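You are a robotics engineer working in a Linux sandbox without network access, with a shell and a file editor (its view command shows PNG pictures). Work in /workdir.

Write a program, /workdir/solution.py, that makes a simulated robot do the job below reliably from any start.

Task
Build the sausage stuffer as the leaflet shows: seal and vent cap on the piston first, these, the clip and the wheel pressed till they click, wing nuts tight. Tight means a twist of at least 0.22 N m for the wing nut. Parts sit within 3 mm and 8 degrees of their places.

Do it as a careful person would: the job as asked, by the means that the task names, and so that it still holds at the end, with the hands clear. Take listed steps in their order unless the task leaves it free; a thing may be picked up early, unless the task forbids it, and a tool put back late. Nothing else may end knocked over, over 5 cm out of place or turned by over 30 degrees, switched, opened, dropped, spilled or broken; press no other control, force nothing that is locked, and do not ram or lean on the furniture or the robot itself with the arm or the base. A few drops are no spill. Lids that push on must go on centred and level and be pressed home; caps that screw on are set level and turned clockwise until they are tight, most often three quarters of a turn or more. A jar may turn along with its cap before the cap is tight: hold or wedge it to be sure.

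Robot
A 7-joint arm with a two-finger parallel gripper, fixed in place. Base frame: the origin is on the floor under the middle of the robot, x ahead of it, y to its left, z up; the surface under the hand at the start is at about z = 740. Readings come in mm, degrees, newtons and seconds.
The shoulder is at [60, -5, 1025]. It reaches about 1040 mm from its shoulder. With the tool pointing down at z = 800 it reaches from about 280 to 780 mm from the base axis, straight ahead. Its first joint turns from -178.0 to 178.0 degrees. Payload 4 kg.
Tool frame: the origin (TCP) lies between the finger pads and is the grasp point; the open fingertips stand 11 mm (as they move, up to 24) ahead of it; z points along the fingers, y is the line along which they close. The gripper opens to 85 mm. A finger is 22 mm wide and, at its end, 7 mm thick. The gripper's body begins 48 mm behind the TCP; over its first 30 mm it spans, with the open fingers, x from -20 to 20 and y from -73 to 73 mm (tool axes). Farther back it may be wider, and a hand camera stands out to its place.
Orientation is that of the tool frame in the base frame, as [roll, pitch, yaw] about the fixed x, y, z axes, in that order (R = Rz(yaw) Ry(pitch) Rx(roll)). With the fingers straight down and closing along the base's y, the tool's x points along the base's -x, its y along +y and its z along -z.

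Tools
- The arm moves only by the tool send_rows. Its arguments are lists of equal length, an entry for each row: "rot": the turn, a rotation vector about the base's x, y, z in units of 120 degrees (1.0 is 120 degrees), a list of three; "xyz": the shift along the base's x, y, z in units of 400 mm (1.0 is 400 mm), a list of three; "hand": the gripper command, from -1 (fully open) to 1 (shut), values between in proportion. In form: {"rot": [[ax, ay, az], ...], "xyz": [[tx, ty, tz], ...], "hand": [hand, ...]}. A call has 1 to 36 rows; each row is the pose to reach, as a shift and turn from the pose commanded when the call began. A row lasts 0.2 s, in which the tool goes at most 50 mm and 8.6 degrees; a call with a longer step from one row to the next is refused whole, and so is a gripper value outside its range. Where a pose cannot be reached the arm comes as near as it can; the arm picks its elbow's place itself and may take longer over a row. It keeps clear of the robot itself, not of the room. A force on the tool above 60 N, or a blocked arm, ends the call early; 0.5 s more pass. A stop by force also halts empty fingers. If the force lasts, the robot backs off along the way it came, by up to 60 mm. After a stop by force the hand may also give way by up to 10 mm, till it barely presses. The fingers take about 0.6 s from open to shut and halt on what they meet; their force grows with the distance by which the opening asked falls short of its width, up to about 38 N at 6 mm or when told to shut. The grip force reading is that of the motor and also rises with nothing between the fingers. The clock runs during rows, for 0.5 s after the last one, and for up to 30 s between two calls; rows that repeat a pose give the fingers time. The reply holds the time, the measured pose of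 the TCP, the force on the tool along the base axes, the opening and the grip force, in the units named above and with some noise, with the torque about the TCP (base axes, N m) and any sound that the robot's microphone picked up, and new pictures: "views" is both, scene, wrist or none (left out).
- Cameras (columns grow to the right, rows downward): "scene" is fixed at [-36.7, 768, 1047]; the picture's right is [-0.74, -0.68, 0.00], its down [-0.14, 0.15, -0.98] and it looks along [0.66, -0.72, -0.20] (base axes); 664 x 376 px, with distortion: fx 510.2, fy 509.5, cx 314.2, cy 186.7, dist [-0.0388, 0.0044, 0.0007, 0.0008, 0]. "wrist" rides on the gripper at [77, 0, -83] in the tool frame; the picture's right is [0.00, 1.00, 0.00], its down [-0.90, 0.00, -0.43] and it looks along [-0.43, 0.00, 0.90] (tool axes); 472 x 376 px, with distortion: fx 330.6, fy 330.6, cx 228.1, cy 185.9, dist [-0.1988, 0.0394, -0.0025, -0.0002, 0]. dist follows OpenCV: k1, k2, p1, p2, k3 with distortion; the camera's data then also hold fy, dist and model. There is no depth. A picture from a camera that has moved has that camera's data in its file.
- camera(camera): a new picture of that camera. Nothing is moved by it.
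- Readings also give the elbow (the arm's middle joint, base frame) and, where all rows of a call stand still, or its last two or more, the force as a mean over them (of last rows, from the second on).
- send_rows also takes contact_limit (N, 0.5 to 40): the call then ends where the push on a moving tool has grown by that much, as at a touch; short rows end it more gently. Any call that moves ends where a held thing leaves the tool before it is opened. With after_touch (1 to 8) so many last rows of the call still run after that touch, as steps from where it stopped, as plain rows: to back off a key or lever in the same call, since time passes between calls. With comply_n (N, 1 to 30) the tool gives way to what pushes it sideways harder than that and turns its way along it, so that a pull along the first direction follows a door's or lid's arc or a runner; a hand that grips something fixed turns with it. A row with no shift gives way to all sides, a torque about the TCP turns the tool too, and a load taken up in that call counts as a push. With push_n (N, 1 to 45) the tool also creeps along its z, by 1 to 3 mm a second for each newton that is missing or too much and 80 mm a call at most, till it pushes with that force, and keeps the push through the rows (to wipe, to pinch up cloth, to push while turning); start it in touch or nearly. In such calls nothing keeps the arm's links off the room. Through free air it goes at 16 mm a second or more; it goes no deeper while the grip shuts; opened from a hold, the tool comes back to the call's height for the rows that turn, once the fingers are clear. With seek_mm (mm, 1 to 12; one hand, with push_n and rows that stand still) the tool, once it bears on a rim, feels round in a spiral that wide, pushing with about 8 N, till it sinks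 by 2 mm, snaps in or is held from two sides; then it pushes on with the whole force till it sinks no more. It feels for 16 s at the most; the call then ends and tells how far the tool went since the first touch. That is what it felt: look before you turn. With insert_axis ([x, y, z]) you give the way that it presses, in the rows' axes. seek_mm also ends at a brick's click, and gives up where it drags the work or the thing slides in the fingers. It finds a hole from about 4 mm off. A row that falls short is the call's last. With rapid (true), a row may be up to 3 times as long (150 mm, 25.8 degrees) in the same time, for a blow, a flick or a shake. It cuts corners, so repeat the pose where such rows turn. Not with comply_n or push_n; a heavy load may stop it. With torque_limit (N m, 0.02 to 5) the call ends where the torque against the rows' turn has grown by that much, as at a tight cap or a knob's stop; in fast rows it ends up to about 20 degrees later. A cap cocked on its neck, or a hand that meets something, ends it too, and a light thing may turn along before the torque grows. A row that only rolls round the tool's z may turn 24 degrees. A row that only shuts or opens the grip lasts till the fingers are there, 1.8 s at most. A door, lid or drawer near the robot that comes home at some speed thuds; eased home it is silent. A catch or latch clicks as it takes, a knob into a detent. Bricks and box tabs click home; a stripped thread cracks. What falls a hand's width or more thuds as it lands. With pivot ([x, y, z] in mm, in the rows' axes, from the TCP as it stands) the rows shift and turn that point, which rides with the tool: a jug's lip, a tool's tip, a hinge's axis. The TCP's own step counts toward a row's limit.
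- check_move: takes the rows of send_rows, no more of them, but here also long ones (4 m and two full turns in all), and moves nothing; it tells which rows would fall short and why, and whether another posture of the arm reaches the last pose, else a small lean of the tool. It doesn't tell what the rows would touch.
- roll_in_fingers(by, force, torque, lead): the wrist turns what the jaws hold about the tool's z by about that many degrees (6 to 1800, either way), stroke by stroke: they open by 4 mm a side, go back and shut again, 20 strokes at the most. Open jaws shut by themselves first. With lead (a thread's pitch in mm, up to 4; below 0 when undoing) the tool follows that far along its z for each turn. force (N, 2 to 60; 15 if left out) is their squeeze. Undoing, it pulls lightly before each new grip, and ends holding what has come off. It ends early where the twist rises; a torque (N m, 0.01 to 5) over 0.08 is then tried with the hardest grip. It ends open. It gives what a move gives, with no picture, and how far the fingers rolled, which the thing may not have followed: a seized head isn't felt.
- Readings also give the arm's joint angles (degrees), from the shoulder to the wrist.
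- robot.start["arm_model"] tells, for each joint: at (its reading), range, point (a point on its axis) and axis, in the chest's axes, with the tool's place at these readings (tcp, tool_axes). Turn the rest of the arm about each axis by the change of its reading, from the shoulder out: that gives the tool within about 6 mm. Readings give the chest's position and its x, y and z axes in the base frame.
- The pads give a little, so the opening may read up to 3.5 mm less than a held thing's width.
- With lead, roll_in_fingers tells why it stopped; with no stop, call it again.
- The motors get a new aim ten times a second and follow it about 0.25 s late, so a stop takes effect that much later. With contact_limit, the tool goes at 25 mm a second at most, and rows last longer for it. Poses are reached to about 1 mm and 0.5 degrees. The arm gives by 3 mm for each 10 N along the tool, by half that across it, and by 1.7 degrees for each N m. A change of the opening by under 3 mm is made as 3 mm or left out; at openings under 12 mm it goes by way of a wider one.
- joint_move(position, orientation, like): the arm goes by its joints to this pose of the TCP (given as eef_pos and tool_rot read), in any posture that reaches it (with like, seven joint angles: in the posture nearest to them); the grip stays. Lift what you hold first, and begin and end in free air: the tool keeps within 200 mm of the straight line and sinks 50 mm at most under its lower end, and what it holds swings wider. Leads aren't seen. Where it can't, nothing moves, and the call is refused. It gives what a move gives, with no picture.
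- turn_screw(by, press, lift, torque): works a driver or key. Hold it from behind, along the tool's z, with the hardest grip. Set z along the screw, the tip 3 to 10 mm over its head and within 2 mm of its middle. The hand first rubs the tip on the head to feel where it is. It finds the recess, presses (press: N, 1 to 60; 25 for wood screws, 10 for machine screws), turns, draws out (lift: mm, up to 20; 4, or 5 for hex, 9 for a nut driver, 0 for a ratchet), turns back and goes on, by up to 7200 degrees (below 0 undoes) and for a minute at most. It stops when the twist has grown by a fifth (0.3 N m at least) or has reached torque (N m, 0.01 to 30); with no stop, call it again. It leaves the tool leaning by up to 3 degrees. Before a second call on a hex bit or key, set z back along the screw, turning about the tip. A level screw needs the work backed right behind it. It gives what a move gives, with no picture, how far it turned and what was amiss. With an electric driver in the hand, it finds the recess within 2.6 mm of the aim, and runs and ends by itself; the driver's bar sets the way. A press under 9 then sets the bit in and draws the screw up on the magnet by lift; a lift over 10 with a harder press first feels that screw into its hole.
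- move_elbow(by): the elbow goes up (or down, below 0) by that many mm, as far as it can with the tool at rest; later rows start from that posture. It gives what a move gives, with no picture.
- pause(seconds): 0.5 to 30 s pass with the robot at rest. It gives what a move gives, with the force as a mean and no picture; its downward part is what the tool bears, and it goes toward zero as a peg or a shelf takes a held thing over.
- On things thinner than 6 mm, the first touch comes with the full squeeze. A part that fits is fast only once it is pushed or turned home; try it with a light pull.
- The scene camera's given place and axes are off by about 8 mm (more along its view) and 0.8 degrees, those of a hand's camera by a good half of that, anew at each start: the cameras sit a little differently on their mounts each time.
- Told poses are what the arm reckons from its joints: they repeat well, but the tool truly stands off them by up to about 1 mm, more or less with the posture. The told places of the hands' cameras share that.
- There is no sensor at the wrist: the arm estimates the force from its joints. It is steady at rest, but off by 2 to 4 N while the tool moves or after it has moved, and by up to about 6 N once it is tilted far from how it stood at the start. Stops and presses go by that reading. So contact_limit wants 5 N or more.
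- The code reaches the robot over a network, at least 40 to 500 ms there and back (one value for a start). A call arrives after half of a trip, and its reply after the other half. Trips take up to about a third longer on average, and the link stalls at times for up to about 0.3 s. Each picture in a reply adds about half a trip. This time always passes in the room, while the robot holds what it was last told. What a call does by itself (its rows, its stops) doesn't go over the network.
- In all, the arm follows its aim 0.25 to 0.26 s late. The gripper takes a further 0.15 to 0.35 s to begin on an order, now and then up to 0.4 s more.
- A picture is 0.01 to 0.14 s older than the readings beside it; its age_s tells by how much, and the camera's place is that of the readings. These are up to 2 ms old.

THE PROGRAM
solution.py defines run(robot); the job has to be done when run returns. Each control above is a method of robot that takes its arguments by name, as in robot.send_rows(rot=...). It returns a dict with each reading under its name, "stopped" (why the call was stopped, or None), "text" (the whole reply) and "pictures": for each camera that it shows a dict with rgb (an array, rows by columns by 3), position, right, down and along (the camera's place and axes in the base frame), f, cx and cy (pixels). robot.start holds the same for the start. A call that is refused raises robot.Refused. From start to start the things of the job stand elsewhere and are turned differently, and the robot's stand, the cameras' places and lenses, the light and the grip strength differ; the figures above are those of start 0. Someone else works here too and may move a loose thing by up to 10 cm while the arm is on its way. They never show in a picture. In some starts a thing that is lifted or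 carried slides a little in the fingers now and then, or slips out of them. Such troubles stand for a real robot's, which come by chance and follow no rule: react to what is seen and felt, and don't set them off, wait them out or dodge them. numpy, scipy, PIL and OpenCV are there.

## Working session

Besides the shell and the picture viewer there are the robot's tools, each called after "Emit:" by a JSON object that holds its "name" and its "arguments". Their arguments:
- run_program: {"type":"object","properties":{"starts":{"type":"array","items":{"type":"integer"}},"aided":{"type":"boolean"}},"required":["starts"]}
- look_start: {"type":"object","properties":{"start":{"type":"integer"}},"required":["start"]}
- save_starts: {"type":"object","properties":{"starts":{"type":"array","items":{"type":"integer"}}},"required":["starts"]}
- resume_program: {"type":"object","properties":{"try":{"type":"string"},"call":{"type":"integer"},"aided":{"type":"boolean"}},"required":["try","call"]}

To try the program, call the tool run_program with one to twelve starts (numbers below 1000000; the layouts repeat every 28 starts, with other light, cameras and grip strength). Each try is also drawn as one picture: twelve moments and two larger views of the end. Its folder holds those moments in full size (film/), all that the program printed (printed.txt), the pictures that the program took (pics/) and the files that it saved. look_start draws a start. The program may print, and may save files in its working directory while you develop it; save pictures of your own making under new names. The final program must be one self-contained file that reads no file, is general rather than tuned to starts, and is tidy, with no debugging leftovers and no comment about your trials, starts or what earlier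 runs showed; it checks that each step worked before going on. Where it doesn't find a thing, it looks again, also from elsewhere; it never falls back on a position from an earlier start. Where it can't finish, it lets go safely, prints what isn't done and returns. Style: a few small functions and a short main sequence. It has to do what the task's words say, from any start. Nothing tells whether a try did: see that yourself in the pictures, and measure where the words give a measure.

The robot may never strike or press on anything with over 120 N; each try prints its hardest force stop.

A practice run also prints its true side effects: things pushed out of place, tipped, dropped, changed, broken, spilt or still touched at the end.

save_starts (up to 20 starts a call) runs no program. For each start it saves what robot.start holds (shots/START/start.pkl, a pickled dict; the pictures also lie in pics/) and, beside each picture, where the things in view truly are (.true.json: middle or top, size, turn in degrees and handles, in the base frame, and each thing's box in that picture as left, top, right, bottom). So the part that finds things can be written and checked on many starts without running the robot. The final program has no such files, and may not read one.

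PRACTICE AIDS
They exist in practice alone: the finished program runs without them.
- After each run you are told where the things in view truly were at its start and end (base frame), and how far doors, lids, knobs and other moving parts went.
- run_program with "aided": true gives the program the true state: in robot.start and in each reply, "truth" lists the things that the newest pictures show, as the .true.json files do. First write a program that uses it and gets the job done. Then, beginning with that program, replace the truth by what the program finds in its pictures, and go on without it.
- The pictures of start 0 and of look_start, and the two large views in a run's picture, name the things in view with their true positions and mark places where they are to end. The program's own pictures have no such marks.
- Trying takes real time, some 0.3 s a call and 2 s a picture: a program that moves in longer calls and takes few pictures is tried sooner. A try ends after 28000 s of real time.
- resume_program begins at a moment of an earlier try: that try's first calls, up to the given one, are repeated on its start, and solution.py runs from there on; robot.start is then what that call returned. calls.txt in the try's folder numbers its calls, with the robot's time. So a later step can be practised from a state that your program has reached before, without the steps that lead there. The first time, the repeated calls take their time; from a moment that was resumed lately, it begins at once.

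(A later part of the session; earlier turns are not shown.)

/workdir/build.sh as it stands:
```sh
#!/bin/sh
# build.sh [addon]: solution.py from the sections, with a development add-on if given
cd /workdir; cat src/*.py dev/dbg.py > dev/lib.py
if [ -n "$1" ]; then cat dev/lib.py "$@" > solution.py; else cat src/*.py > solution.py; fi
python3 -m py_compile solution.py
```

```bash
cd /workdir; cat src/g_scene.py
```

```text
# ---------------------------------------------------------------- keeping track of the parts

FAN = [(460, -15), (460, 10), (460, 35), (460, 58), (700, 50), (700, 33), (700, 16), (700, -1), (700, -18)]
STAND_VIEWS = [(290, 90, 20), (290, 0, 0), (250, 0, 55), (250, -60, 45), (290, -90, 20)]
SEEN = 0.35                              # the least match at which a part counts as seen
VIVID = SEAL, CAP, CLIP, WHEEL           # the parts whose colour sets them off from what they sit on


class Scene:
    """What the hand camera has shown of the table."""

    def __init__(self, arm):
        self.arm, self.mount, self.table = arm, np.eye(4), None
        self.clutter = np.full(CELLS, TABLE, np.float32)
        self.poses, self.fitted = {}, ()                     # of the loose parts; the parts that sit on their hosts
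        self.upset = set()                                   # the parts that may have fallen over

    def mesh(self, part):
        return joined(part, self.fitted)

    def things(self, *left_out):
        return {part: (self.mesh(part), pose) for part, pose in self.poses.items() if part not in left_out}

    def room(self, *left_out, fixed=()):
        return Room(self.clutter, self.things(*left_out), set(KIT) - {STAND, *fixed})

    def middle(self, part):
        return np.minimum(put(self.poses[part], part.mesh.bounds.mean(0)), (np.inf, np.inf, TABLE + 25))

    def fall(self, part):
        """How the part has fallen over, if it has."""
        ways = rests(part)
        return max(ways, key=lambda fall: ways[fall][2, :3] @ self.poses[part][2, :3])

    def ready(self, part):
        """Tells whether the part lies flat on the table in its usual rest."""
        return norm(self.poses[part][2] - up(part.rest, TABLE)[2]) < 0.1

    def hemmed(self, part, stand):
        """Tells whether the hand could not get at the part once the stuffer, at that pose, is built up to it."""
        room = Room(self.clutter, {STAND: (joined(STAND, tuple(KIT[1:KIT.index(part)])), stand)}, ())
        return np.isinf(room.gripping(part, self.poses[part], [*part.grips, *part.spares]).min())

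    def shoot(self):
        shot = Shot(self.arm.picture(), self.arm.pose, self.arm.gap)
        shot.camera = shot.camera @ self.mount
        return shot

    def look(self, target, distance, yaw, tilt):
        self.arm.rise()
        self.arm.grip(OPEN)
        self.arm.travel(viewpoint(self.room(), target, distance, yaw, tilt))
        return self.shoot()

    def sweep(self, offset):
        """Pictures from high above, all over the table."""
        self.arm.rise()
        self.arm.grip(OPEN)
        shots = []
        for radius, angle in FAN:
            below = frame((*SHOULDER[:2], TABLE), (0, 0, angle + offset)) @ frame((radius, 0, 0))
            self.arm.travel(below @ hand(0, 25) @ frame(-LENS - LENS_AXIS * 430))
            shots.append(self.shoot())
        return shots

    def adjust(self, shots):
        """Corrects the camera's place, in these and all later pictures, by what they show of the stand."""
        self.poses[STAND], error, match = calibrate(self.poses[STAND], shots)
        if match < 0.4:
            raise Trouble('the stand is not seen clearly')
        self.mount = self.mount @ error
        for shot in shots:
            shot.camera = shot.camera @ error

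    def begin(self, attempt):
        """Finds the stand, sets the camera right by it, and finds the other parts."""
        shots = self.sweep(4 * attempt)
        self.table, self.poses = table_colour(shots), {}
        self.poses[STAND] = max((calibrate(pose, shots) for pose, _ in spot(STAND, STAND.rest, shots, [], self.table)),
                                key=lambda found: found[2])[0]
        self.adjust(shots)
        self.survey(shots)
        self.adjust(shots + [self.look(put(self.poses[STAND], (0, -10, 60)), *view) for view in STAND_VIEWS])

    def survey(self, shots):
        """Finds the loose parts anew, and what else is on the table."""
        self.poses = {STAND: self.poses[STAND]}
        for part in BARREL, PISTON, CROSSHEAD, SEAL, WHEEL, NOZZLE, CLIP, CAP, *NUTS:
            if part not in self.fitted:
                self.locate(part, shots, self.poses[STAND][:3, 3], 520)
        self.clutter = chart(shots, self.things().values(), self.table)

    def rivals(self, part):
        """The things within whose outlines the part is not sought. If it has fallen, only those of a like colour."""
        if part not in self.upset:
            return list(self.things(part).values())
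        like = GREYS if part.colour in GREYS else [part.colour]
        above_plate = Mesh(*self.mesh(STAND).solids[1:]), self.poses[STAND]
        return [thing for other, thing in self.things(part).items() if other.colour in like] + [above_plate] * (like is GREYS)

    def guesses(self, part, shots, middle, radius):
        """Poses in which the part may lie, with how well the colours bear them out."""
        for rest in rests(part).values() if part in self.upset - {SEAL} else [part.rest]:
            for pose, fill in spot(part, rest, shots, self.rivals(part), self.table, middle, radius):
                if fill > (0.25 if part in self.upset else 0.4) and self.clutter[cells(pose[None, :2, 3])] >= TABLE:
                    yield pose, fill
        if part is STAND:
            yield self.poses[STAND], 0.6

    def locate(self, part, shots, middle, radius, sides=()):
        """Searches pictures from above for the part, around the middle; tells whether it is there."""
        mesh, others, upset, found = self.mesh(part), self.things(part).values(), part in self.upset - {STAND}, []
        masks = {shot: np.where(shot.cover([shot.fingers, *self.rivals(part)]), 0.5, shot.coloured(part.colour, self.table))
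                 for shot in (*shots, *sides) if upset}
        axis = mesh.bounds.mean(0) + np.outer((-0.5, 0.5), (0, 0, np.ptp(mesh.bounds, axis=0).max()))
        for start, fill in self.guesses(part, shots, middle, radius):
            pose, match = align(mesh, start, [*shots, *sides], others)
            if upset:
                askew, rival = tumble(mesh, start, masks, others)
                if norm(put(askew, axis) - put(pose, axis), axis=1).max() < 3.5:
                    match = max(match, rival)
                elif rival - 0.1 > match:
                    pose, match = up(askew, 1.5), rival - 0.1
            if match > SEEN and fill + match > (0.8 if upset else 0.9):
                found.append((match + fill / (5 if upset else 1), pose))
        if found:
            self.poses[part] = max(found, key=lambda entry: entry[0])[1]
        return bool(found)

    def refine(self, part, shots, spread=SLIDING):
        pose, match = align(self.mesh(part), self.poses[part], shots, self.things(part).values(), spread)
        if match < SEEN:
            raise Trouble(f'the {part.name} is not where it was')
        self.poses[part] = pose

    def aim(self, part, shot):
        """Corrects the pose of the part's host by a close picture, paying no heed to what towers over the seat."""
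        host, top = part.host, part.seat[2, 3] + part.hovers[0] + 20
        mesh = joined(host, tuple(other for other in self.fitted if put(other.seat, other.mesh.bounds)[:, 2].max() < top))
        pose, match = align(mesh, self.poses[host], [shot], self.things(host).values(), (3, 3, 0, 0, 0, 3 if host.marks else 0.5))
        if match < 0.25:
            raise Trouble(f'the {host.name} is not where it was')
        self.poses[host] = pose

    def glimpse(self, part):
        """Close pictures of the part, if it is still at or near its last known place; more if it may have fallen."""
        for distance in (400 if part is STAND else 230, 400) * (part in self.poses):
            shot = self.look(middle := self.middle(part), distance, 0, 30)
            if not self.locate(part, [shot], middle, 130):
                continue
            if part not in self.upset - {STAND}:
                return [shot]
            sides = [self.look(self.middle(part), 220, *view) for view in ((-60, 55), (60, 55), (0, -5))]
            if self.locate(part, [shot], middle, 130, sides):
                return [shot, *sides]

    def find(self, part):
        """Takes a close look at the part, searching the table for it if need be."""
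        if not (shots := self.glimpse(part)):
            self.upset.add(part)
            self.survey(self.sweep(np.random.uniform(-8, 8)))
            if not (shots := self.glimpse(part)):
                raise Trouble(f'the {part.name} is nowhere to be seen')
        if part is BARREL and part in self.upset:
            self.upend(shots)
        if self.ready(part) and (part.marks or part is CAP):
            self.face(part, shots[0])

    def register(self, part, shots):
        """Shifts the pictures' cameras so that all of them agree on where the part is."""
        for shot in shots:
            pose, _ = align(self.mesh(part), self.poses[part], [shot], self.things(part).values(), (4, 4, 0, 0, 0, 0))
            shot.camera = self.poses[part] @ inv(pose) @ shot.camera
        return shots

    def upend(self, shots):
        """Tells the barrel's ends apart and, if it stands on one, finds its outlet."""
        pose, other = ends(BARREL, self.poses[BARREL])
        if np.median([pallor(other, shot) - pallor(pose, shot) for shot in shots]) > 0.18 * pose[2, 2]:
            self.poses[BARREL] = pose = other
        if abs(pose[2, 2]) > 0.7:
            self.poses[BARREL] = orient(BARREL, pose, self.register(BARREL, shots), self.things(BARREL).values())

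    def face(self, part, shot):
        """Finds out, from two more pictures, which way a round part or the cap faces."""
        middle = put(self.poses[part], (0, 0, 8))
        if part is CAP:
            yaw = (heading(*self.poses[part][:, 2]) - heading(*middle - SHOULDER) + 90) % 180 - 90
            shots = self.register(part, [shot] + [self.look(middle, 170, yaw, tilt) for tilt in (-15, 65)])
            self.poses[part] = max(ends(part, self.poses[part]), key=lambda pose: hollow(pose, shots))
        else:
            shots = self.register(part, [shot] + [self.look(middle, 250, 0, tilt) for tilt in (-10, 60)])
            self.poses[part] = orient(part, self.poses[part], shots, self.things(part).values())
        self.refine(part, shots, (2, 2, 0, 0, 0, 3))

    def unfit(self, part):
        self.fitted = tuple(other for other in self.fitted if other is not part)

    def confirm(self, part, seat):
        """Tells whether the part is seen on that seat: from where the hand is, or else from elsewhere."""
        self.unfit(part)
        loose = dict(self.poses)
        self.poses[part] = pose = up(self.poses[part.host], part.short) @ seat
        for view in (None, (230, 0, 40), (230, 50, 15)):
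            shot = self.look(put(pose, part.mesh.corners.mean(0)), *view) if view else self.shoot()
            others = self.things(part).values()
            found, match = align(self.mesh(part), pose, [shot], others, (1, 1, 5, 1, 1, 5))
            fill = shot.fill(shot.coloured(part.colour, self.table), part.mesh, found, others)
            if match > 0.3 and fill > 0.4 if part in VIVID else match > 0.48:
                self.fitted += (part,)
                del self.poses[part]
                return True
        self.poses = loose
```

```bash
cd /workdir; cat src/h_fitter.py src/i_main.py; cat dev/log.py; cat dev/verdict.py; cat dev/show.sh
```

```text
# ---------------------------------------------------------------- handling the parts

NUDGES = [(0, 0), (0, 0), (0.7, 0), (-0.7, 0), (0, 0.7), (0, -0.7), (1.5, 0), (-1.5, 0), (0, 1.5), (0, -1.5)]
TIGHT = 0.45                             # N m: what the task asks for, and a margin for the noise of the reading


class Fitter:
    """Carries the parts to their seats and fastens them."""

    def __init__(self, robot):
        self.arm = Arm(robot)
        self.scene = Scene(self.arm)
        self.part = self.held = self.origin = None           # the part in hand, its pose there, and where it was taken
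        self.seats, self.clicks = {}, 0                      # the seats that parts were brought to; the clicks of earlier parts
        self.nudges = {part: cycle(NUDGES) for part in KIT}

    def take(self, part, grip):
        """Shuts the fingers on the part, and returns its pose in the tool frame."""
        arm, scene = self.arm, self.scene
        arm.rise()
        arm.grip(grip.width + SLACK)
        arm.travel(up(scene.poses[part] @ grip.pose, 50))
        scene.refine(part, [scene.shoot()], (20, 20, 0, 0, 0, 1 if part.marks else 10))
        goal = scene.poses[part] @ grip.pose
        arm.move(up(goal, 12), contact_limit=12)
        arm.settle(goal, contact_limit=10)
        arm.grip(grip.width - grip.play - 8)
        if not (grip.soft or -3.5 - grip.play < arm.gap - grip.width < 3.5):
            raise Trouble(f'the fingers missed the {part.name}')
        return twist(change(frame(), inv(arm.pose) @ goal) * (1, 0, 1, 0, 1, 0)) @ inv(grip.pose)

    def pick(self, part, grip):
        self.held = self.take(part, grip)
        self.part, self.origin = part, self.scene.poses[part]
        self.arm.load, self.arm.soft = put(self.held, part.mesh.bounds), grip.soft

    def sight(self):
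        """Checks whether the part has slid in the fingers, and returns the picture."""
        shot, mesh = self.scene.shoot(), self.scene.mesh(self.part)
        pose, match = align(mesh, shot.tool @ self.held, [shot], [], SLIPPING, shot.tool)
        points, pixels, _ = shot.edges(mesh, shot.tool @ self.held, [])
        slid = norm(shot.pixels(points, pose) - pixels, axis=1).mean() > 2.5
        if match < (0.45 if slid else 0.25):
            raise Trouble(f'the {self.part.name} has shifted in the fingers')
        self.held = moved(self.held, change(self.held, inv(shot.tool) @ pose) * (slid, 1, slid, slid, slid, slid))
        if self.part is BARREL:
            self.held = self.held @ inv(pose) @ orient(BARREL, pose, [shot], [], (0, *np.arange(-10, 10.1, 0.5)), least=3)
        self.scene.poses[self.part] = shot.tool @ self.held
        return shot

    def release(self):
        self.part = self.arm.load = None
        self.arm.grip(self.arm.gap + 10)
        self.arm.move(up(self.arm.pose, 50))

    def set_down(self, pose):
        self.arm.travel(up(pose @ inv(self.held), 14))
        self.arm.lower(17)
        self.arm.shift((0, 0, 0.7, 0, 0, 0))
        self.scene.poses[self.part] = pose
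        self.release()

    def recover(self):
        """Puts back what the hand holds, or notes where it fell, and gets clear."""
        if self.arm.load is not None:
            part = self.part
            self.set_down(self.origin)
            self.seats.pop(part, None)
        elif self.part:
            self.scene.poses[self.part] = frame((*self.arm.pose[:2, 3], TABLE)) @ self.part.rest
            self.scene.upset.add(self.part)
            self.part = None
        else:
            self.arm.grip(self.arm.gap + 10)
        self.arm.rise()

    def shelve(self, part, use=None, waiting=()):
        """Moves the part to a free place, lying so that use(room, pose) is low; or else what keeps the hand from it."""
        room, rest, grips = self.scene.room(part, fixed=waiting), part.rest, [*part.grips, *part.spares]
        if fall := self.scene.fall(part):
            twin = min((self.scene.poses[part] @ spin(angle) for angle in fall.twins), key=partial(room.turning, fall))
            if room.turning(fall, twin) < BLOCKED:
                self.scene.poses[part], rest, grips, use = twin, fall.onto, fall.turns, lambda room, pose: 0
            else:
                rest, grips, use = fall.rest, fall.holds, lambda room, pose: room.turning(fall, pose)
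        if np.isinf(room.gripping(part, self.scene.poses[part], grips)).all():
            grips = [*grips, *pinches(part, self.scene.poses[part])]
        costs = room.gripping(part, self.scene.poses[part], grips)
        if costs.min() >= BLOCKED:
            grip = cheapest(grips, costs, f'the {part.name} cannot be gripped')
            return self.clear(room.hits(reach_of(self.scene.poses[part] @ grip.pose, grip.width + SLACK)), *waiting, part)
        grips, costs = zip(*((grip, cost) for grip, cost in zip(grips, costs) if cost < BLOCKED))
        use = use or (lambda room, pose: room.gripping(part, pose, part.grips).min())
        options = []
        for point in islice(room.spots(part, rest, put(within_reach(self.scene.poses[STAND]), (0, -25, 0))), 10):
            for pose in (frame(point, (0, 0, yaw)) @ rest for yaw in ROUND):
                if (later := use(room, pose)) < BLOCKED:
                    totals = 2 * later + room.gripping(part, pose, grips) + costs
                    options += [(totals.min(), pose, grips[totals.argmin()])] * bool(totals.min() < BLOCKED)
            if any(option[0] < 5 for option in options):
                break
        _, pose, grip = cheapest(options, [option[0] for option in options], f'there is no place for the {part.name}')
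        self.pick(part, grip)
        self.set_down(pose)

    def clear(self, blockers, *waiting):
        """Moves the first of these parts out of the way."""
        self.scene.find(blockers[0])
        self.shelve(blockers[0], waiting=waiting)

    def right(self, part):
        """Finds the part and, if it has fallen over or onto something, puts it right."""
        for _ in range(7):
            self.scene.find(part)
            if self.scene.ready(part):
                return
            self.shelve(part)
        raise Trouble(f'the {part.name} keeps lying the wrong way')

    def draw_stand(self, attempt):
        """Slides the stand toward the robot if the hand cannot work straight down on it, and makes room around it."""
        scene = self.scene
        if attempt:
            scene.find(STAND)
        for _ in range(10):
            start, room = scene.poses[STAND], scene.room(STAND)
            step = change(start, end := within_reach(start))
            if hemmed := [part for part in scene.things(STAND) if scene.hemmed(part, end)]:
                self.clear(hemmed)
                continue
            if norm(step) < 1:
                return
            costs = scene.room().gripping(STAND, start, STAND.grips) + room.gripping(STAND, end, STAND.grips)
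            grip = cheapest(STAND.grips, costs, 'the stand cannot be gripped')
            body = np.vstack([STAND.mesh.surface(3), reach_of(grip.pose, grip.width + SLACK)])
            swept = np.vstack([put(moved(start, step * share), body) for share in np.linspace(0, 1 + 10 / norm(step), 8)])
            if blockers := [part for part in room.hits(swept) if part]:
                self.clear(blockers)
                continue
            self.take(STAND, grip)
            self.arm.move(moved(self.arm.pose, step), pace=5)
            self.release()
            scene.poses[STAND] = end
            scene.find(STAND)
        raise Trouble('there is still no room to work')

    def fetch(self, part):
        """Picks the part up with a grip that can seat it, making room first if need be; returns its seat."""
        scene, host = self.scene, part.host
        for _ in range(7):
            if host is not STAND:
                self.right(host)
            self.right(part)
            room = scene.room(part, fixed=[host])
            seating = room.seating(part, scene.poses[host])
            costs = seating + room.gripping(part, scene.poses[part], part.grips)
            if costs.min() < BLOCKED:
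                way, grip = np.unravel_index(costs.argmin(), costs.shape)
                self.pick(part, part.grips[grip])
                return seats(part)[way]
            if seating.min() < BLOCKED:
                self.shelve(part, lambda room, pose: (seating + room.gripping(part, pose, part.grips)).min())
            elif host is not STAND:
                self.shelve(host, lambda room, pose: room.seating(SEAL, pose).min() + room.seating(CAP, pose).min())
            else:
                seat, grip = cheapest(list(product(seats(part), part.grips)), seating.ravel(), 'its seat is out of reach')
                self.clear(room.hits(reach_of(up(scene.poses[host], part.short) @ seat @ grip.pose, grip.width + 10)))
        raise Trouble('there is no room to take it')

    def insert(self, part, seat):
        """Lines the held part up over its seat and lowers it in; returns the force reading in free air."""
        arm, scene = self.arm, self.scene

        def goal(height, nudge=(0, 0)):
            return scene.poses[part.host] @ frame((*nudge, height)) @ seat @ inv(self.held)
        arm.travel(goal(part.hovers[0]))
        self.seats[part] = seat
        for attempt, nudge in zip(range(8), self.nudges[part]):
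            for height in part.hovers[-1 if attempt else 0:]:
                arm.move(goal(height))
                scene.aim(part, self.sight())
            arm.settle(goal(height, nudge), self.held[:3, 3])
            free = arm.force
            arm.lower(height - part.short + 5)
            arm.bear(8 if part.feels else 3, free)
            if part.feels and change(goal(0), arm.pose)[2] > part.jam:
                arm.feel()
            if change(goal(0), arm.pose)[2] < part.jam:
                return free
            arm.move(up(arm.pose, 8))
        raise Trouble('it does not go in')

    def fit(self, part):
        """Brings the part to its seat and lets go of it there."""
        arm = self.arm
        self.seats.pop(part, None)
        free = self.insert(part, self.fetch(part))
        arm.load = None
        if part.push and not self.clicked():
            arm.bear(part.push, free)
        if part.short:
            arm.move(up(arm.pose, 1.5))
        else:
            arm.bear(1, free)
        self.release()

    def clicked(self):
        return self.arm.clicks > self.clicks

    def tamp(self, part):
        """Presses on the seated part with the fingertips until it clicks."""
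        arm, scene, host = self.arm, self.scene, part.host
        press = cheapest(part.tamps, scene.room(fixed=KIT).tamping(part, scene.poses[host]), 'there is no room to press it')

        def goal(height):
            return up(scene.poses[host] @ part.seat @ press.pose, height)
        arm.rise()
        arm.grip(press.width)
        arm.travel(goal(35))
        scene.aim(part, scene.shoot())
        arm.settle(goal(9))
        free = arm.force
        arm.lower(13)
        arm.bear(34, free)
        arm.move(goal(35))

    def unseat_seal(self):
        """Draws the loose seal half off the piston, where the fingers can get at its wall."""
        arm, scene = self.arm, self.scene
        scene.find(PISTON)
        scene.unfit(SEAL)
        scene.poses[SEAL] = scene.poses[PISTON] @ SEAL.seat
        costs = scene.room(SEAL, fixed=KIT).gripping(SEAL, up(scene.poses[SEAL], 4), AROUND_SEAL)
        self.pick(SEAL, cheapest(AROUND_SEAL, costs, 'there is no room to take it off'))
        back = frame(arm.pose[:3, 2] * (-25, -25, 0)) @ arm.pose
        for pose in up(arm.pose, 23), up(back, 23), up(back, 12):
            arm.move(pose, pace=5)
        self.release()

    def flip_seal(self):
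        """Turns the seal over. Its sides look alike, but it only clicks with one of them up."""
        self.unseat_seal()
        self.scene.find(SEAL)
        self.shelve(SEAL, lambda room, pose: room.turning(FLIP, ends(SEAL, pose)[1]), [PISTON])
        self.scene.find(SEAL)
        self.scene.poses[SEAL] = ends(SEAL, self.scene.poses[SEAL])[1]
        self.shelve(SEAL)

    def tighten(self, nut):
        """Turns the nut down its stud, half a turn at a stroke, until it is tight."""
        arm, scene, grip = self.arm, self.scene, nut.grips[0]
        arm.grip(46)
        arm.travel(up(scene.poses[STAND] @ self.seats[nut] @ grip.pose, 40))
        scene.aim(nut, scene.shoot())
        hold, snug = up(scene.poses[STAND] @ self.seats[nut] @ grip.pose, 1), False
        arm.move(hold)
        for _ in range(24):
            arm.turn(-180 * ((160 - arm.angles[6]) // 180), 20)
            arm.move(hold @ spin(heading(*(inv(hold) @ arm.pose)[:, 0])))
            free = arm.torque
            arm.grip(grip.width - 8)
            if arm.gap < grip.width - 4:
                raise Trouble('the fingers missed it')
            if snug and arm.wring(free + TIGHT):
                arm.grip(46)
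                return arm.move(up(arm.pose, 50))
            snug = arm.turn(min(180, arm.angles[6] + 160), 8, torque_limit=TIGHT)
            hold[:2, 3] = (hold[:2, 3] + arm.pose[:2, 3]) / 2        # the stud is midway between a stroke's ends
            arm.grip(46)
        raise Trouble('it does not get tight')

    def mount(self, part, attempt):
        """Seats the part, unless it already sits there, and fastens it."""
        if attempt:
            self.right(part.host)
        else:
            self.clicks = self.arm.clicks
        if not (part in self.seats and self.scene.confirm(part, self.seats[part])):
            self.fit(part)
            if not self.scene.confirm(part, self.seats[part]):
                raise Trouble('it is not on its seat')
        if part.tamps and not self.clicked():
            self.tamp(part)
            if not self.clicked():
                if part is SEAL and part in self.scene.upset:
                    self.flip_seal()
                raise Trouble('it has not clicked')
        if part in NUTS:
            self.tighten(part)


# ---------------------------------------------------------------- the job

def persist(fitter, name, step):
    """Tries a step a few times, getting clear after each failure; tells whether it worked."""
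    for attempt in range(8):
        try:
            if attempt:
                fitter.recover()
            step(attempt)
            return True
        except (Trouble, fitter.arm.robot.Refused) as trouble:
            print(f'Trying to {name}: {trouble}.')
    return False


def run(robot):
    fitter = Fitter(robot)
    steps = [(f'fit the {part.name}', partial(fitter.mount, part)) for part in KIT[1:]]
    steps.insert(2, ('bring the stand within reach', fitter.draw_stand))
    steps.insert(0, ('find the parts', fitter.scene.begin))
    while steps and persist(fitter, *steps[0]):
        del steps[0]
    persist(fitter, 'get clear', lambda attempt: fitter.recover())
    print('Not done: ' + ', '.join(name for name, _ in steps) + '.' if steps else 'The sausage stuffer is built.')


# ======== logging add-on
LOG=open('log.txt','w'); CTX=dict(depth=0,arm=None,fitter=None,n=0,truth=None,meta=[],loud=False,locating=0)
def log(*a):
    print('%4d %6.0f'%(CTX['n'],CTX['arm'].reply['t'] if CTX['arm'] else 0),' '*CTX['depth']+' '.join(map(str,a)),file=LOG,flush=True)
def brief(a):
    if isinstance(a,Part): return a.name+(str(NUTS.index(a)) if a in NUTS else '')
    if isinstance(a,np.ndarray) and a.shape==(4,4): return fmt(a)
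    if isinstance(a,Grip): return 'grip(%.0f)'%a.width
    if isinstance(a,(int,float,bool,np.floating,np.bool_)): return '%.4g'%a
    if isinstance(a,np.ndarray) and a.size<7: return vec(a)
    return ''
def trace(cls,name,loud=False,result=False):
    f=getattr(cls,name)
    def g(self,*a,**k):
        if cls is Fitter: CTX['fitter']=self
        log(name,*map(brief,a)); CTX['depth']+=1; was=CTX['loud']; CTX['loud']=loud or was; t=time.process_time()
        try:
            r=f(self,*a,**k)
            if result: log('->',brief(r))
            return r
        except Trouble as e:
            if not getattr(e,'told',0): log('TROUBLE',e,'gap',CTX['arm'].gap); e.told=1
            raise
        finally: CTX['depth']-=1; CTX['loud']=was
    setattr(cls,name,g)
for n in 'right take pick set_down recover shelve clear draw_stand fetch insert fit tamp tighten mount release flip_seal unseat_seal'.split(): trace(Fitter,n)
for n in 'begin sweep find upend'.split(): trace(Scene,n)
trace(Scene,'confirm',result=True)
trace(Arm,'bear',True); trace(Arm,'lower',True); trace(Arm,'turn',True); trace(Arm,'wring',True); trace(Arm,'feel',True)
_note=Arm.note
def note(self,o):
    CTX['arm']=self
    try: return _note(self,o)
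    finally:
        if CTX['loud'] or o['stopped'] or o.get('heard'): log('.',fmt(self.pose),'F',vec(self.force),'Tz %.2f'%o['ft_torque'][2],'gap',o['finger_gap'],o.get('heard',''),(o['stopped'] or '')[:50],o['text'].split('first touch')[-1][:30].replace('\n',' ') if CTX.get('text') else '')
Arm.note=note
class Enough(Exception): pass
class Counted:
    def __init__(self,robot): self.r=robot; self.start=robot.start; self.Refused=robot.Refused
    def __getattr__(self,name):
        def f(**k):
            CTX['n']+=1
            if CTX['n']>LIMIT: raise Enough
            try: o=getattr(self.r,name)(**k)
            except self.Refused as e: log('REFUSED',name,e,k if name=='joint_move' else '',vec(CTX['arm'].angles)); raise
            if name=='camera': CTX['truth']=o.get('truth')
            return o
        return f
def versus(part,pose):
    if not part: return ''
    c=[t for t in CTX['truth'] or [] if t['name']==TRUE_NAME[part.name]]
    if not c: return ''
    b=part.mesh.bounds.mean(0); m=put(pose,b); t=min(c,key=lambda t:norm(m-t['centre']))
    return 'est-true %s yaw %.0f/%.0f tilt %s'%(vec(m-t['centre']),heading(*pose[:,0]),t['yaw'],t['tilt'])
def owner(mesh):
    sc=CTX['fitter'].scene if CTX['fitter'] else None
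    return next((p for p in KIT if p.mesh.solids[0] is mesh.solids[0]),None)
_align=align
def align(mesh,pose,shots,others,*a,**k):
    new,m=_align(mesh,pose,shots,others,*a,**k); p=owner(mesh); CTX['last']=new
    if not CTX['locating']:
        log('align',brief(p),'d',vec(change(pose,new)),'m %.2f'%m,fmt(new),versus(p,new))
        snap(shots,mesh,new,others,p)
    else: CTX['cands'].append('%.2f+%.2f'%(CTX['fill'],m))
    return new,m
_tumble=tumble
def tumble(*a):
    r=_tumble(*a); CTX['cands'][-1]+='/%.2f'%r[1]; return r
def snap(shots,mesh,new,others,p):
    sc=CTX['fitter'].scene
    if len(shots)<5: cv2.imwrite('v%04d_%s.jpg'%(CTX['n'],brief(p).replace(' ','')),np.hstack([overlay(s,[(mesh,new)],others) for s in shots]),[cv2.IMWRITE_JPEG_QUALITY,88])
_spot=spot
def spot(*a):
    for pose,fill in _spot(*a):
        if fill<=.4 and CTX['locating']: CTX['cands'].append('%.2f'%fill)
        yield pose,fill
_guesses=Scene.guesses
def guesses(*a):
    for pose,fill in _guesses(*a):
        CTX['fill']=fill
        yield pose,fill
Scene.guesses=guesses
_locate=Scene.locate
def locate(self,part,shots,*a):
    sides=a[2] if len(a)>2 else []
    CTX['locating']=1; CTX['cands']=[]; old=self.poses.get(part)
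    r=_locate(self,part,shots,*a); CTX['locating']=0
    log('locate',brief(part),' '.join(CTX['cands']),*([fmt(self.poses[part]),versus(part,self.poses[part]) if len(shots)==1 else ''] if r else ['NOT FOUND']))
    if r: snap([*shots,*sides],self.mesh(part),self.poses[part],self.things(part).values(),part)
    return r
Scene.locate=locate
_sight=Fitter.sight
def sight(self):
    old=self.held; s=_sight(self); p,u,_=s.edges(self.scene.mesh(self.part),s.tool@old,[])
    log('SIGHT',brief(self.part),'px %.1f'%norm(s.pixels(p,CTX['last'])-u,axis=1).mean(),'old',versus(self.part,s.tool@old),'fit',versus(self.part,s.tool@self.held)); return s
Fitter.sight=sight
_insert=Fitter.insert
def insert(self,part,seat):
    r=_insert(self,part,seat); log('IN',brief(part),vec(change(self.scene.poses[part.host]@seat@inv(self.held),self.arm.pose))); return r
Fitter.insert=insert
_feel=Arm.feel
def feel(self):
    CTX['text']=1
    try: return _feel(self)
    finally: CTX['text']=0
Arm.feel=feel
_take=Fitter.take
def take(self,part,grip):
    r=_take(self,part,grip); log('TOOK gap',self.arm.gap,'of',grip.width,fmt(self.arm.pose),vec(change(inv(grip.pose),r))); return r
Fitter.take=take
_hollow=hollow
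def hollow(pose,shots):
    r=_hollow(pose,shots); log('hollow %.2f'%r,fmt(pose)); return r
_cal=calibrate
def calibrate(pose,shots):
    r=_cal(pose,shots); log('calibrate',fmt(r[0]),vec(change(np.eye(4),r[1])),'m %.2f'%r[2]); return r
_shoot=Scene.shoot
def shoot(self):
    s=_shoot(self); f=CTX['fitter']
    CTX['meta'].append(dict(n=CTX['n'],pic={k:v for k,v in s.picture.items() if k!='rgb'},tool=s.tool,gap=self.arm.gap,mount=self.mount,table=self.table,truth=CTX['truth'],
        poses={KIT.index(p):T for p,T in self.poses.items()},upset=[KIT.index(p) for p in self.upset],fitted=[KIT.index(p) for p in self.fitted],held=f.held,part=KIT.index(f.part) if f.part else None))
    pickle.dump(CTX['meta'],open('meta.pkl','wb'))
    return s
Scene.shoot=shoot
_init=Fitter.__init__
def init(self,robot):
    CTX['fitter']=self; _init(self,robot)
    if STATE:
        sc=self.scene; S=pickle.loads(zlib.decompress(base64.b64decode(STATE))); CTX['n']=CTX['from']=S['n']
        sc.mount,sc.table,sc.clutter=S['mount'],S['table'],np.float32(S['clutter']).repeat(2,0).repeat(2,1); sc.poses={KIT[k]:T for k,T in S['poses'].items()}
        sc.fitted=tuple(KIT[k] for k in S['fitted']); self.seats={KIT[k]:T for k,T in S['seats'].items()}; self.arm.opening=S['opening']; CTX['skip']=S['step']
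Fitter.__init__=init
_persist=persist
def persist(fitter,name,step):
    sc=fitter.scene; CTX['step']=CTX.get('step',-1)+1
    if CTX['step']<CTX.get('skip',0): return True
    pickle.dump(dict(step=CTX['step'],n=CTX['n'],mount=sc.mount,table=sc.table,clutter=np.uint16(sc.clutter[::2,::2]),poses={KIT.index(p):T for p,T in sc.poses.items()},fitted=[KIT.index(p) for p in sc.fitted],
        seats={KIT.index(p):T for p,T in fitter.seats.items()},opening=fitter.arm.opening),open('state_%04d.pkl'%CTX['n'],'wb'))
    log('=====',name,'cpu %.0f'%time.process_time())
    return _persist(fitter,name,step)
import zlib,base64,warnings; warnings.filterwarnings('ignore',message='Gimbal')
LIMIT=2500; STATE=None; _run=run
def run(robot):
    try: _run(Counted(robot))
    except Enough: print('cut at the call limit')
    log('end cpu %.0f'%time.process_time())
# verdict.py RUN: what the logs of a batch tell
import sys,glob,re
for d in sorted(glob.glob('/workdir/runs/%s_*'%sys.argv[1]),key=lambda d:int(d.split('start')[1])):
    L=open(d+'/log.txt').read().split('\n')
    print(d.split('/')[-1],L[-2].split()[0],L[-2].split()[-1],'|',' '.join('%s:%s'%(l.split()[0],l.split('TROUBLE')[1].split(' gap')[0]) for l in L if 'TROUBLE' in l)[:400])
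#!/bin/sh
# show.sh run from to [width]: the log between two call numbers, shortened
awk -v a=$2 -v b=$3 '$1>=a && $1<=b' /workdir/runs/$1/log.txt | sed 's/\(locate [a-z ]*[0-9]* [^ ]*\) [0-9.+ ]*/\1 /; s/  */ /g; s/stopped in row/STOP/; s/: the force on the tool changed.*//; s/est-true/e/g' | cut -c1-${4:-165}
```

```bash
cd /workdir; dev/show.sh 056_start114 85 175 150 | grep -v '^ *[0-9]* [0-9]* \. ' | head -70; echo ......; dev/show.sh 056_start114 300 400 150 | head -70
```

```text
 89 208 align seal d (-0.5 0.1 1.5 -1.4 -1.8 -0.1) m 0.64 [664.8 -60.3 920.1 | -0.0 -2.1 -40.3] e (-0.3 -0.2 -0.1) yaw -40/110 tilt 3
 89 208 SIGHT seal px 1.9 old e (0.4 -0.5 -1.7) yaw -40/110 tilt 3 fit e (0.3 -0.5 -1.7) yaw -40/110 tilt 3
 89 208 align piston d (-0.6 0.3 0.0 0.0 0.0 0.0) m 0.60 [664.8 -60.2 740.0 | 0.0 0.0 -70.3] e (-0.2 0.8 0.0) yaw -70/-70 tilt 0
 91 211 align seal d (-0.2 0.3 1.9 -0.5 -0.3 0.1) m 0.58 [664.4 -59.6 775.6 | 0.1 -0.9 -40.3] e (0.3 0.4 -0.6) yaw -40/110 tilt 3
 91 211 SIGHT seal px 1.2 old e (0.5 0.0 -2.5) yaw -40/110 tilt 3 fit e (0.6 0.2 -2.5) yaw -40/110 tilt 3
 91 211 align piston d (1.0 0.1 0.0 0.0 0.0 -0.1) m 0.79 [665.8 -60.1 740.0 | 0.0 0.0 -70.4] e (0.8 0.9 0.0) yaw -70/-70 tilt 0
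 96 218 lower 21.5
 97 222 bear 3 (-1.2 -3.1 2.1)
 97 222 IN seal (0.3 -0.5 7.4 -0.2 -0.1 0.1)
 98 223 release
 100 226 confirm seal [0.0 0.0 9.0 | 0.0 0.0 30.0]
 101 226 align seal d (-0.5 0.2 -7.0 0.3 -0.0 -0.1) m 0.74 [665.4 -59.9 750.5 | 0.2 0.2 -40.5] e (0.4 1.1 0.3) yaw -41/110 tilt 0
 101 226 -> 1
 101 226 tamp seal
 106 235 align piston d (-0.1 -0.6 0.0 0.0 0.0 0.3) m 0.71 [665.7 -60.7 740.0 | 0.0 0.0 -70.1] e (0.7 0.3 0.0) yaw -70/-70 tilt 0
 108 239 lower 13
 109 241 bear 34 (0.5 -3.7 2.4)
 120 258 TROUBLE it has not clicked gap 64.9
 120 258 recover
 122 262 mount seal 1
 122 262 right piston
 122 262 find piston
 127 273 locate piston 0.70+0.77 [671.8 -57.3 740.0 | 0.0 0.0 6.0] e (-0.2 0.7 0.0) yaw 6/-69 tilt 0
 139 297 align piston d (0.0 -0.0 0.0 0.0 0.0 0.0) m 0.77 [671.8 -57.3 740.0 | 0.0 0.0 6.0] e (-0.2 0.7 0.0) yaw 6/-69 tilt 0
 139 297 align piston d (-0.4 -0.1 0.0 0.0 0.0 0.0) m 0.77 [671.4 -57.4 740.0 | 0.0 0.0 6.0] e (-0.6 0.6 0.0) yaw 6/-69 tilt 0
 139 297 align piston d (0.8 -0.3 0.0 0.0 0.0 0.0) m 0.73 [672.6 -57.6 740.0 | 0.0 0.0 6.0] e (0.6 0.4 0.0) yaw 6/-69 tilt 0
 139 297 align piston d (-0.0 0.0 0.0 0.0 0.0 -0.7) m 0.77 [671.8 -57.3 740.0 | 0.0 0.0 -69.7] e (-0.2 0.7 0.0) yaw -70/-69 tilt 0
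 139 297 confirm seal [0.0 0.0 9.0 | 0.0 0.0 30.0]
 140 297 align seal d (0.2 -0.2 -7.7 -0.0 0.1 0.1) m 0.76 [672.0 -57.5 749.8 | -0.1 0.1 -39.6] e (-0.0 0.5 -0.5) yaw -40/105 tilt 0
 140 297 -> 1
 140 297 tamp seal
 145 309 align piston d (0.2 -0.2 0.0 0.0 0.0 -0.1) m 0.77 [672.0 -57.5 740.0 | 0.0 0.0 -69.9] e (-0.0 0.5 0.0) yaw -70/-69 tilt 0
 151 318 lower 13
 152 320 bear 34 (-0.9 -2.1 3.4)
 158 329 ===== fit the vent cap cpu 38
 158 329 mount vent cap 0
 158 329 fit vent cap
 158 329 fetch vent cap
 158 329 right piston
 158 329 find piston
 164 341 locate piston 0.72+0.69 [670.9 -57.8 740.0 | 0.0 0.0 3.4] e (-0.1 0.2 0.0) yaw 3/-69 tilt 0
......
 300 674 align vent cap d (-0.2 -0.7 0.0 -0.0 -0.0 -1.0) m 0.70 [585.9 -8.8 746.3 | -61.3 -90.0 0.0] e (0.0 0.2 0.3) yaw 119/30 tilt 90
 312 693 TOOK gap 12.9 of 12.6 [576.5 9.2 766.5 | -179.9 41.9 119.0] (0.5 0.0 -0.3 -0.0 -0.1 -0.0)
 312 693 insert vent cap [19.4 0.0 20.0 | 0.0 0.0 -30.0]
 316 701 REFUSED joint_move it found no way there; nothing moved {'position': [409.2945045355317, 373.68443994661106, 969.2134688419594], 'orientation
 325 714 align vent cap d (-0.5 0.0 0.0 -1.2 0.4 0.2) m 0.48 [412.6 393.7 784.9 | -0.3 -1.3 -100.9] e (-0.3 0.8 0.9) yaw -101/-92 tilt 1
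 325 714 SIGHT vent cap px 1.2 old e (0.1 0.6 0.8) yaw -101/-92 tilt 1 fit e (-0.4 0.7 0.8) yaw -101/-92 tilt 1
 325 714 align piston d (-0.1 -0.0 0.0 0.0 0.0 -0.5) m 0.66 [406.9 411.8 740.0 | 0.0 0.0 -71.8] e (-0.1 0.8 0.0) yaw -72/-73 tilt 0
 327 717 align vent cap d (-0.0 -0.3 0.1 -1.1 0.3 -0.0) m 0.56 [412.7 393.4 772.9 | -0.2 -1.2 -101.8] e (-0.3 0.5 0.9) yaw -102/-93 tilt 1
 327 717 SIGHT vent cap px 0.3 old e (-0.3 0.7 0.8) yaw -102/-93 tilt 1 fit e (-0.2 0.7 0.8) yaw -102/-93 tilt 1
 327 717 align piston d (0.0 -0.4 0.0 0.0 0.0 -0.5) m 0.65 [406.9 411.5 740.0 | 0.0 0.0 -72.3] e (-0.1 0.5 0.0) yaw -72/-73 tilt 0
 335 728 lower 14
 336 731 . [408.4 373.7 783.9 | -179.8 -48.1 77.6] F (0.2 0.9 -0.4) Tz 0.08 gap 12.9 STOP 9
 336 731 bear 3 (1.6 -0.1 0.8)
 337 732 . [408.6 373.8 783.8 | -179.9 -48.4 77.8] F (-0.8 -0.4 5.2) Tz 0.11 gap 12.9 
 337 732 IN vent cap (-0.3 0.6 3.5 0.3 0.0 0.1)
 338 734 release
 340 737 confirm vent cap [19.4 0.0 20.0 | 0.0 0.0 -30.0]
 341 737 align vent cap d (-0.1 0.1 0.6 -0.0 -0.0 -0.1) m 0.22 [412.7 393.1 764.6 | 0.0 -0.0 -102.4] e (3.7 0.1 3.6) yaw -102/-95 tilt 0
 347 751 align vent cap d (0.2 -0.1 0.5 0.0 0.0 0.0) m 0.16 [413.0 392.9 764.5 | -0.0 0.0 -102.2] e (4.0 -0.1 3.5) yaw -102/-95 tilt 0
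 352 760 align vent cap d (0.0 0.0 0.0 0.0 0.0 0.0) m 0.00 [412.8 393.0 764.0 | 0.0 0.0 -102.3] e (3.8 0.0 3.0) yaw -102/-95 tilt 0
 352 760 -> 
 352 760 TROUBLE it is not on its seat gap 84.9
 352 760 recover
 353 763 mount vent cap 1
 353 763 right piston
 353 763 find piston
 356 769 locate piston 0.58+0.69 [403.9 412.9 740.0 | 0.0 0.0 0.8] e (-0.1 0.9 0.0) yaw 1/-75 tilt 0
 368 795 align piston d (0.0 0.0 0.0 0.0 0.0 0.0) m 0.69 [403.9 412.9 740.0 | 0.0 0.0 0.8] e (-0.1 0.9 0.0) yaw 1/-75 tilt 0
 368 795 align piston d (-0.1 -0.4 0.0 0.0 0.0 0.0) m 0.70 [403.8 412.4 740.0 | 0.0 0.0 0.8] e (-0.2 0.4 0.0) yaw 1/-75 tilt 0
 368 795 align piston d (-0.0 -0.2 0.0 0.0 0.0 0.0) m 0.69 [403.9 412.7 740.0 | 0.0 0.0 0.8] e (-0.1 0.7 0.0) yaw 1/-75 tilt 0
 368 795 align piston d (-0.0 -0.0 0.0 0.0 0.0 0.4) m 0.71 [403.9 412.9 740.0 | 0.0 0.0 -73.8] e (-0.1 0.9 0.0) yaw -74/-75 tilt 0
 368 795 confirm vent cap [19.4 0.0 20.0 | 0.0 0.0 -30.0]
 369 795 align vent cap d (0.0 -0.4 -3.5 0.0 -0.0 0.1) m 0.74 [409.3 393.9 760.5 | 0.0 0.0 -103.8] e (0.3 0.9 -0.5) yaw -104/-95 tilt 0
 369 795 -> 1
 369 795 tamp vent cap
 374 807 align piston d (-0.1 -0.6 0.0 0.0 0.0 -0.1) m 0.63 [403.7 412.2 740.0 | 0.0 0.0 -73.9] e (-0.3 0.2 0.0) yaw -74/-75 tilt 0
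 376 810 lower 13
 377 813 . [409.6 376.6 798.3 | 179.9 -60.2 91.4] F (-0.7 0.2 0.4) Tz -0.23 gap 0.0 STOP 8
 377 813 bear 34 (0.9 0.7 -0.4)
 378 814 . [409.7 376.8 797.9 | 179.7 -60.6 91.6] F (-1.3 -0.6 5.3) Tz -0.04 gap 0.0 
 379 816 . [409.7 376.6 796.5 | 179.3 -60.9 91.9] F (-0.1 -2.5 11.5) Tz -0.03 gap 0.0 snap 
 381 819 ===== bring the stand within reach cpu 52
 381 819 draw_stand 0
 381 819 ===== fit the barrel cpu 53
 381 819 mount barrel 0
 381 819 fit barrel
 381 819 fetch barrel
 381 819 right barrel
 381 819 find barrel
 388 834 locate barrel 0.72+0.51 [624.0 475.8 740.0 | 0.0 0.0 -178.6] e (1.9 0.3 0.5) yaw -179/-168 tilt 0
 399 860 align barrel d (-0.6 0.0 0.0 0.0 0.0 0.0) m 0.56 [623.5 475.8 740.0 | 0.0 0.0 -178.6] e (1.3 0.3 0.5) yaw -179/-168 tilt 0
 399 860 align barrel d (-1.4 1.2 0.0 0.0 0.0 0.0) m 0.54 [622.6 477.1 740.0 | 0.0 0.0 -178.6] e (0.5 1.5 0.5) yaw -179/-168 tilt 0
 399 860 align barrel d (-1.3 0.2 0.0 0.0 0.0 0.0) m 0.60 [622.7 476.1 740.0 | 0.0 0.0 -178.6] e (0.6 0.5 0.5) yaw -179/-168 tilt 0
 399 860 align barrel d (-0.0 -0.0 0.0 0.0 0.0 1.4) m 0.63 [624.0 475.8 740.0 | 0.0 0.0 -168.2] e (0.9 0.1 0.5) yaw -168/-168 tilt 0
 399 860 pick barrel grip(78)
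 399 860 take barrel grip(78)
```

```bash
cd /workdir; ./build.sh; awk 'length>130{print FILENAME": "FNR": "length}' src/*.py; python3 -m pyflakes solution.py 2>&1 | head; python3 - <<'E'
import ast,re,collections
s=open('solution.py').read(); t=ast.parse(s)
names=collections.Counter(re.findall(r'[A-Za-z_]\w*',s))
for n in ast.walk(t):
    if isinstance(n,(ast.FunctionDef,ast.ClassDef)) and names[n.name]<2: print('unused def',n.name)
    if isinstance(n,ast.alias) and names[(n.asname or n.name).split('.')[-1]]<2: print('unused import',n.name)
    if isinstance(n,ast.Name) and isinstance(n.ctx,ast.Store) and names[n.id]<2: print('unused name',n.id,n.lineno)
    if isinstance(n,ast.arg) and names[n.arg]<2: print('unused arg',n.arg,n.lineno)
L=sorted(((n.end_lineno-n.lineno+1,n.name) for n in ast.walk(t) if isinstance(n,ast.FunctionDef)),reverse=True)
print(len(L),L[:12])
E
cat dev/ed.py; grep -n "as_euler" src/*.py; python3 --version
```

```text
src/b_robot.py: 44: 138
src/c_parts.py: 75: 133
src/c_parts.py: 118: 132
src/c_parts.py: 145: 138
src/c_parts.py: 160: 136
src/c_parts.py: 179: 133
src/d_vision.py: 157: 135
src/e_search.py: 55: 132
src/e_search.py: 57: 133
src/f_plan.py: 89: 132
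python3.13: No module named pyflakes
unused def run
148 [(28, 'shelve'), (27, 'spot'), (26, 'draw_stand'), (25, 'tumble'), (22, 'tighten'), (22, 'insert'), (22, 'fetch'), (19, 'locate'), (19, 'fit'), (18, 'mount'), (17, 'pinches'), (16, 'tamp')]
def sub(f,a,b,n=1):
    f='/workdir/src/'+f if '/' not in f else f
    f+='' if f.endswith('.py') else '.py'
    s=open(f).read(); assert a in s,(f,a); open(f,'w').write(s.replace(a,b) if n==0 else s.replace(a,b,n))
src/b_robot.py:131:        angles = Rotation.from_matrix(pose[:3, :3]).as_euler('xyz', degrees=True)
Python 3.13.15
```

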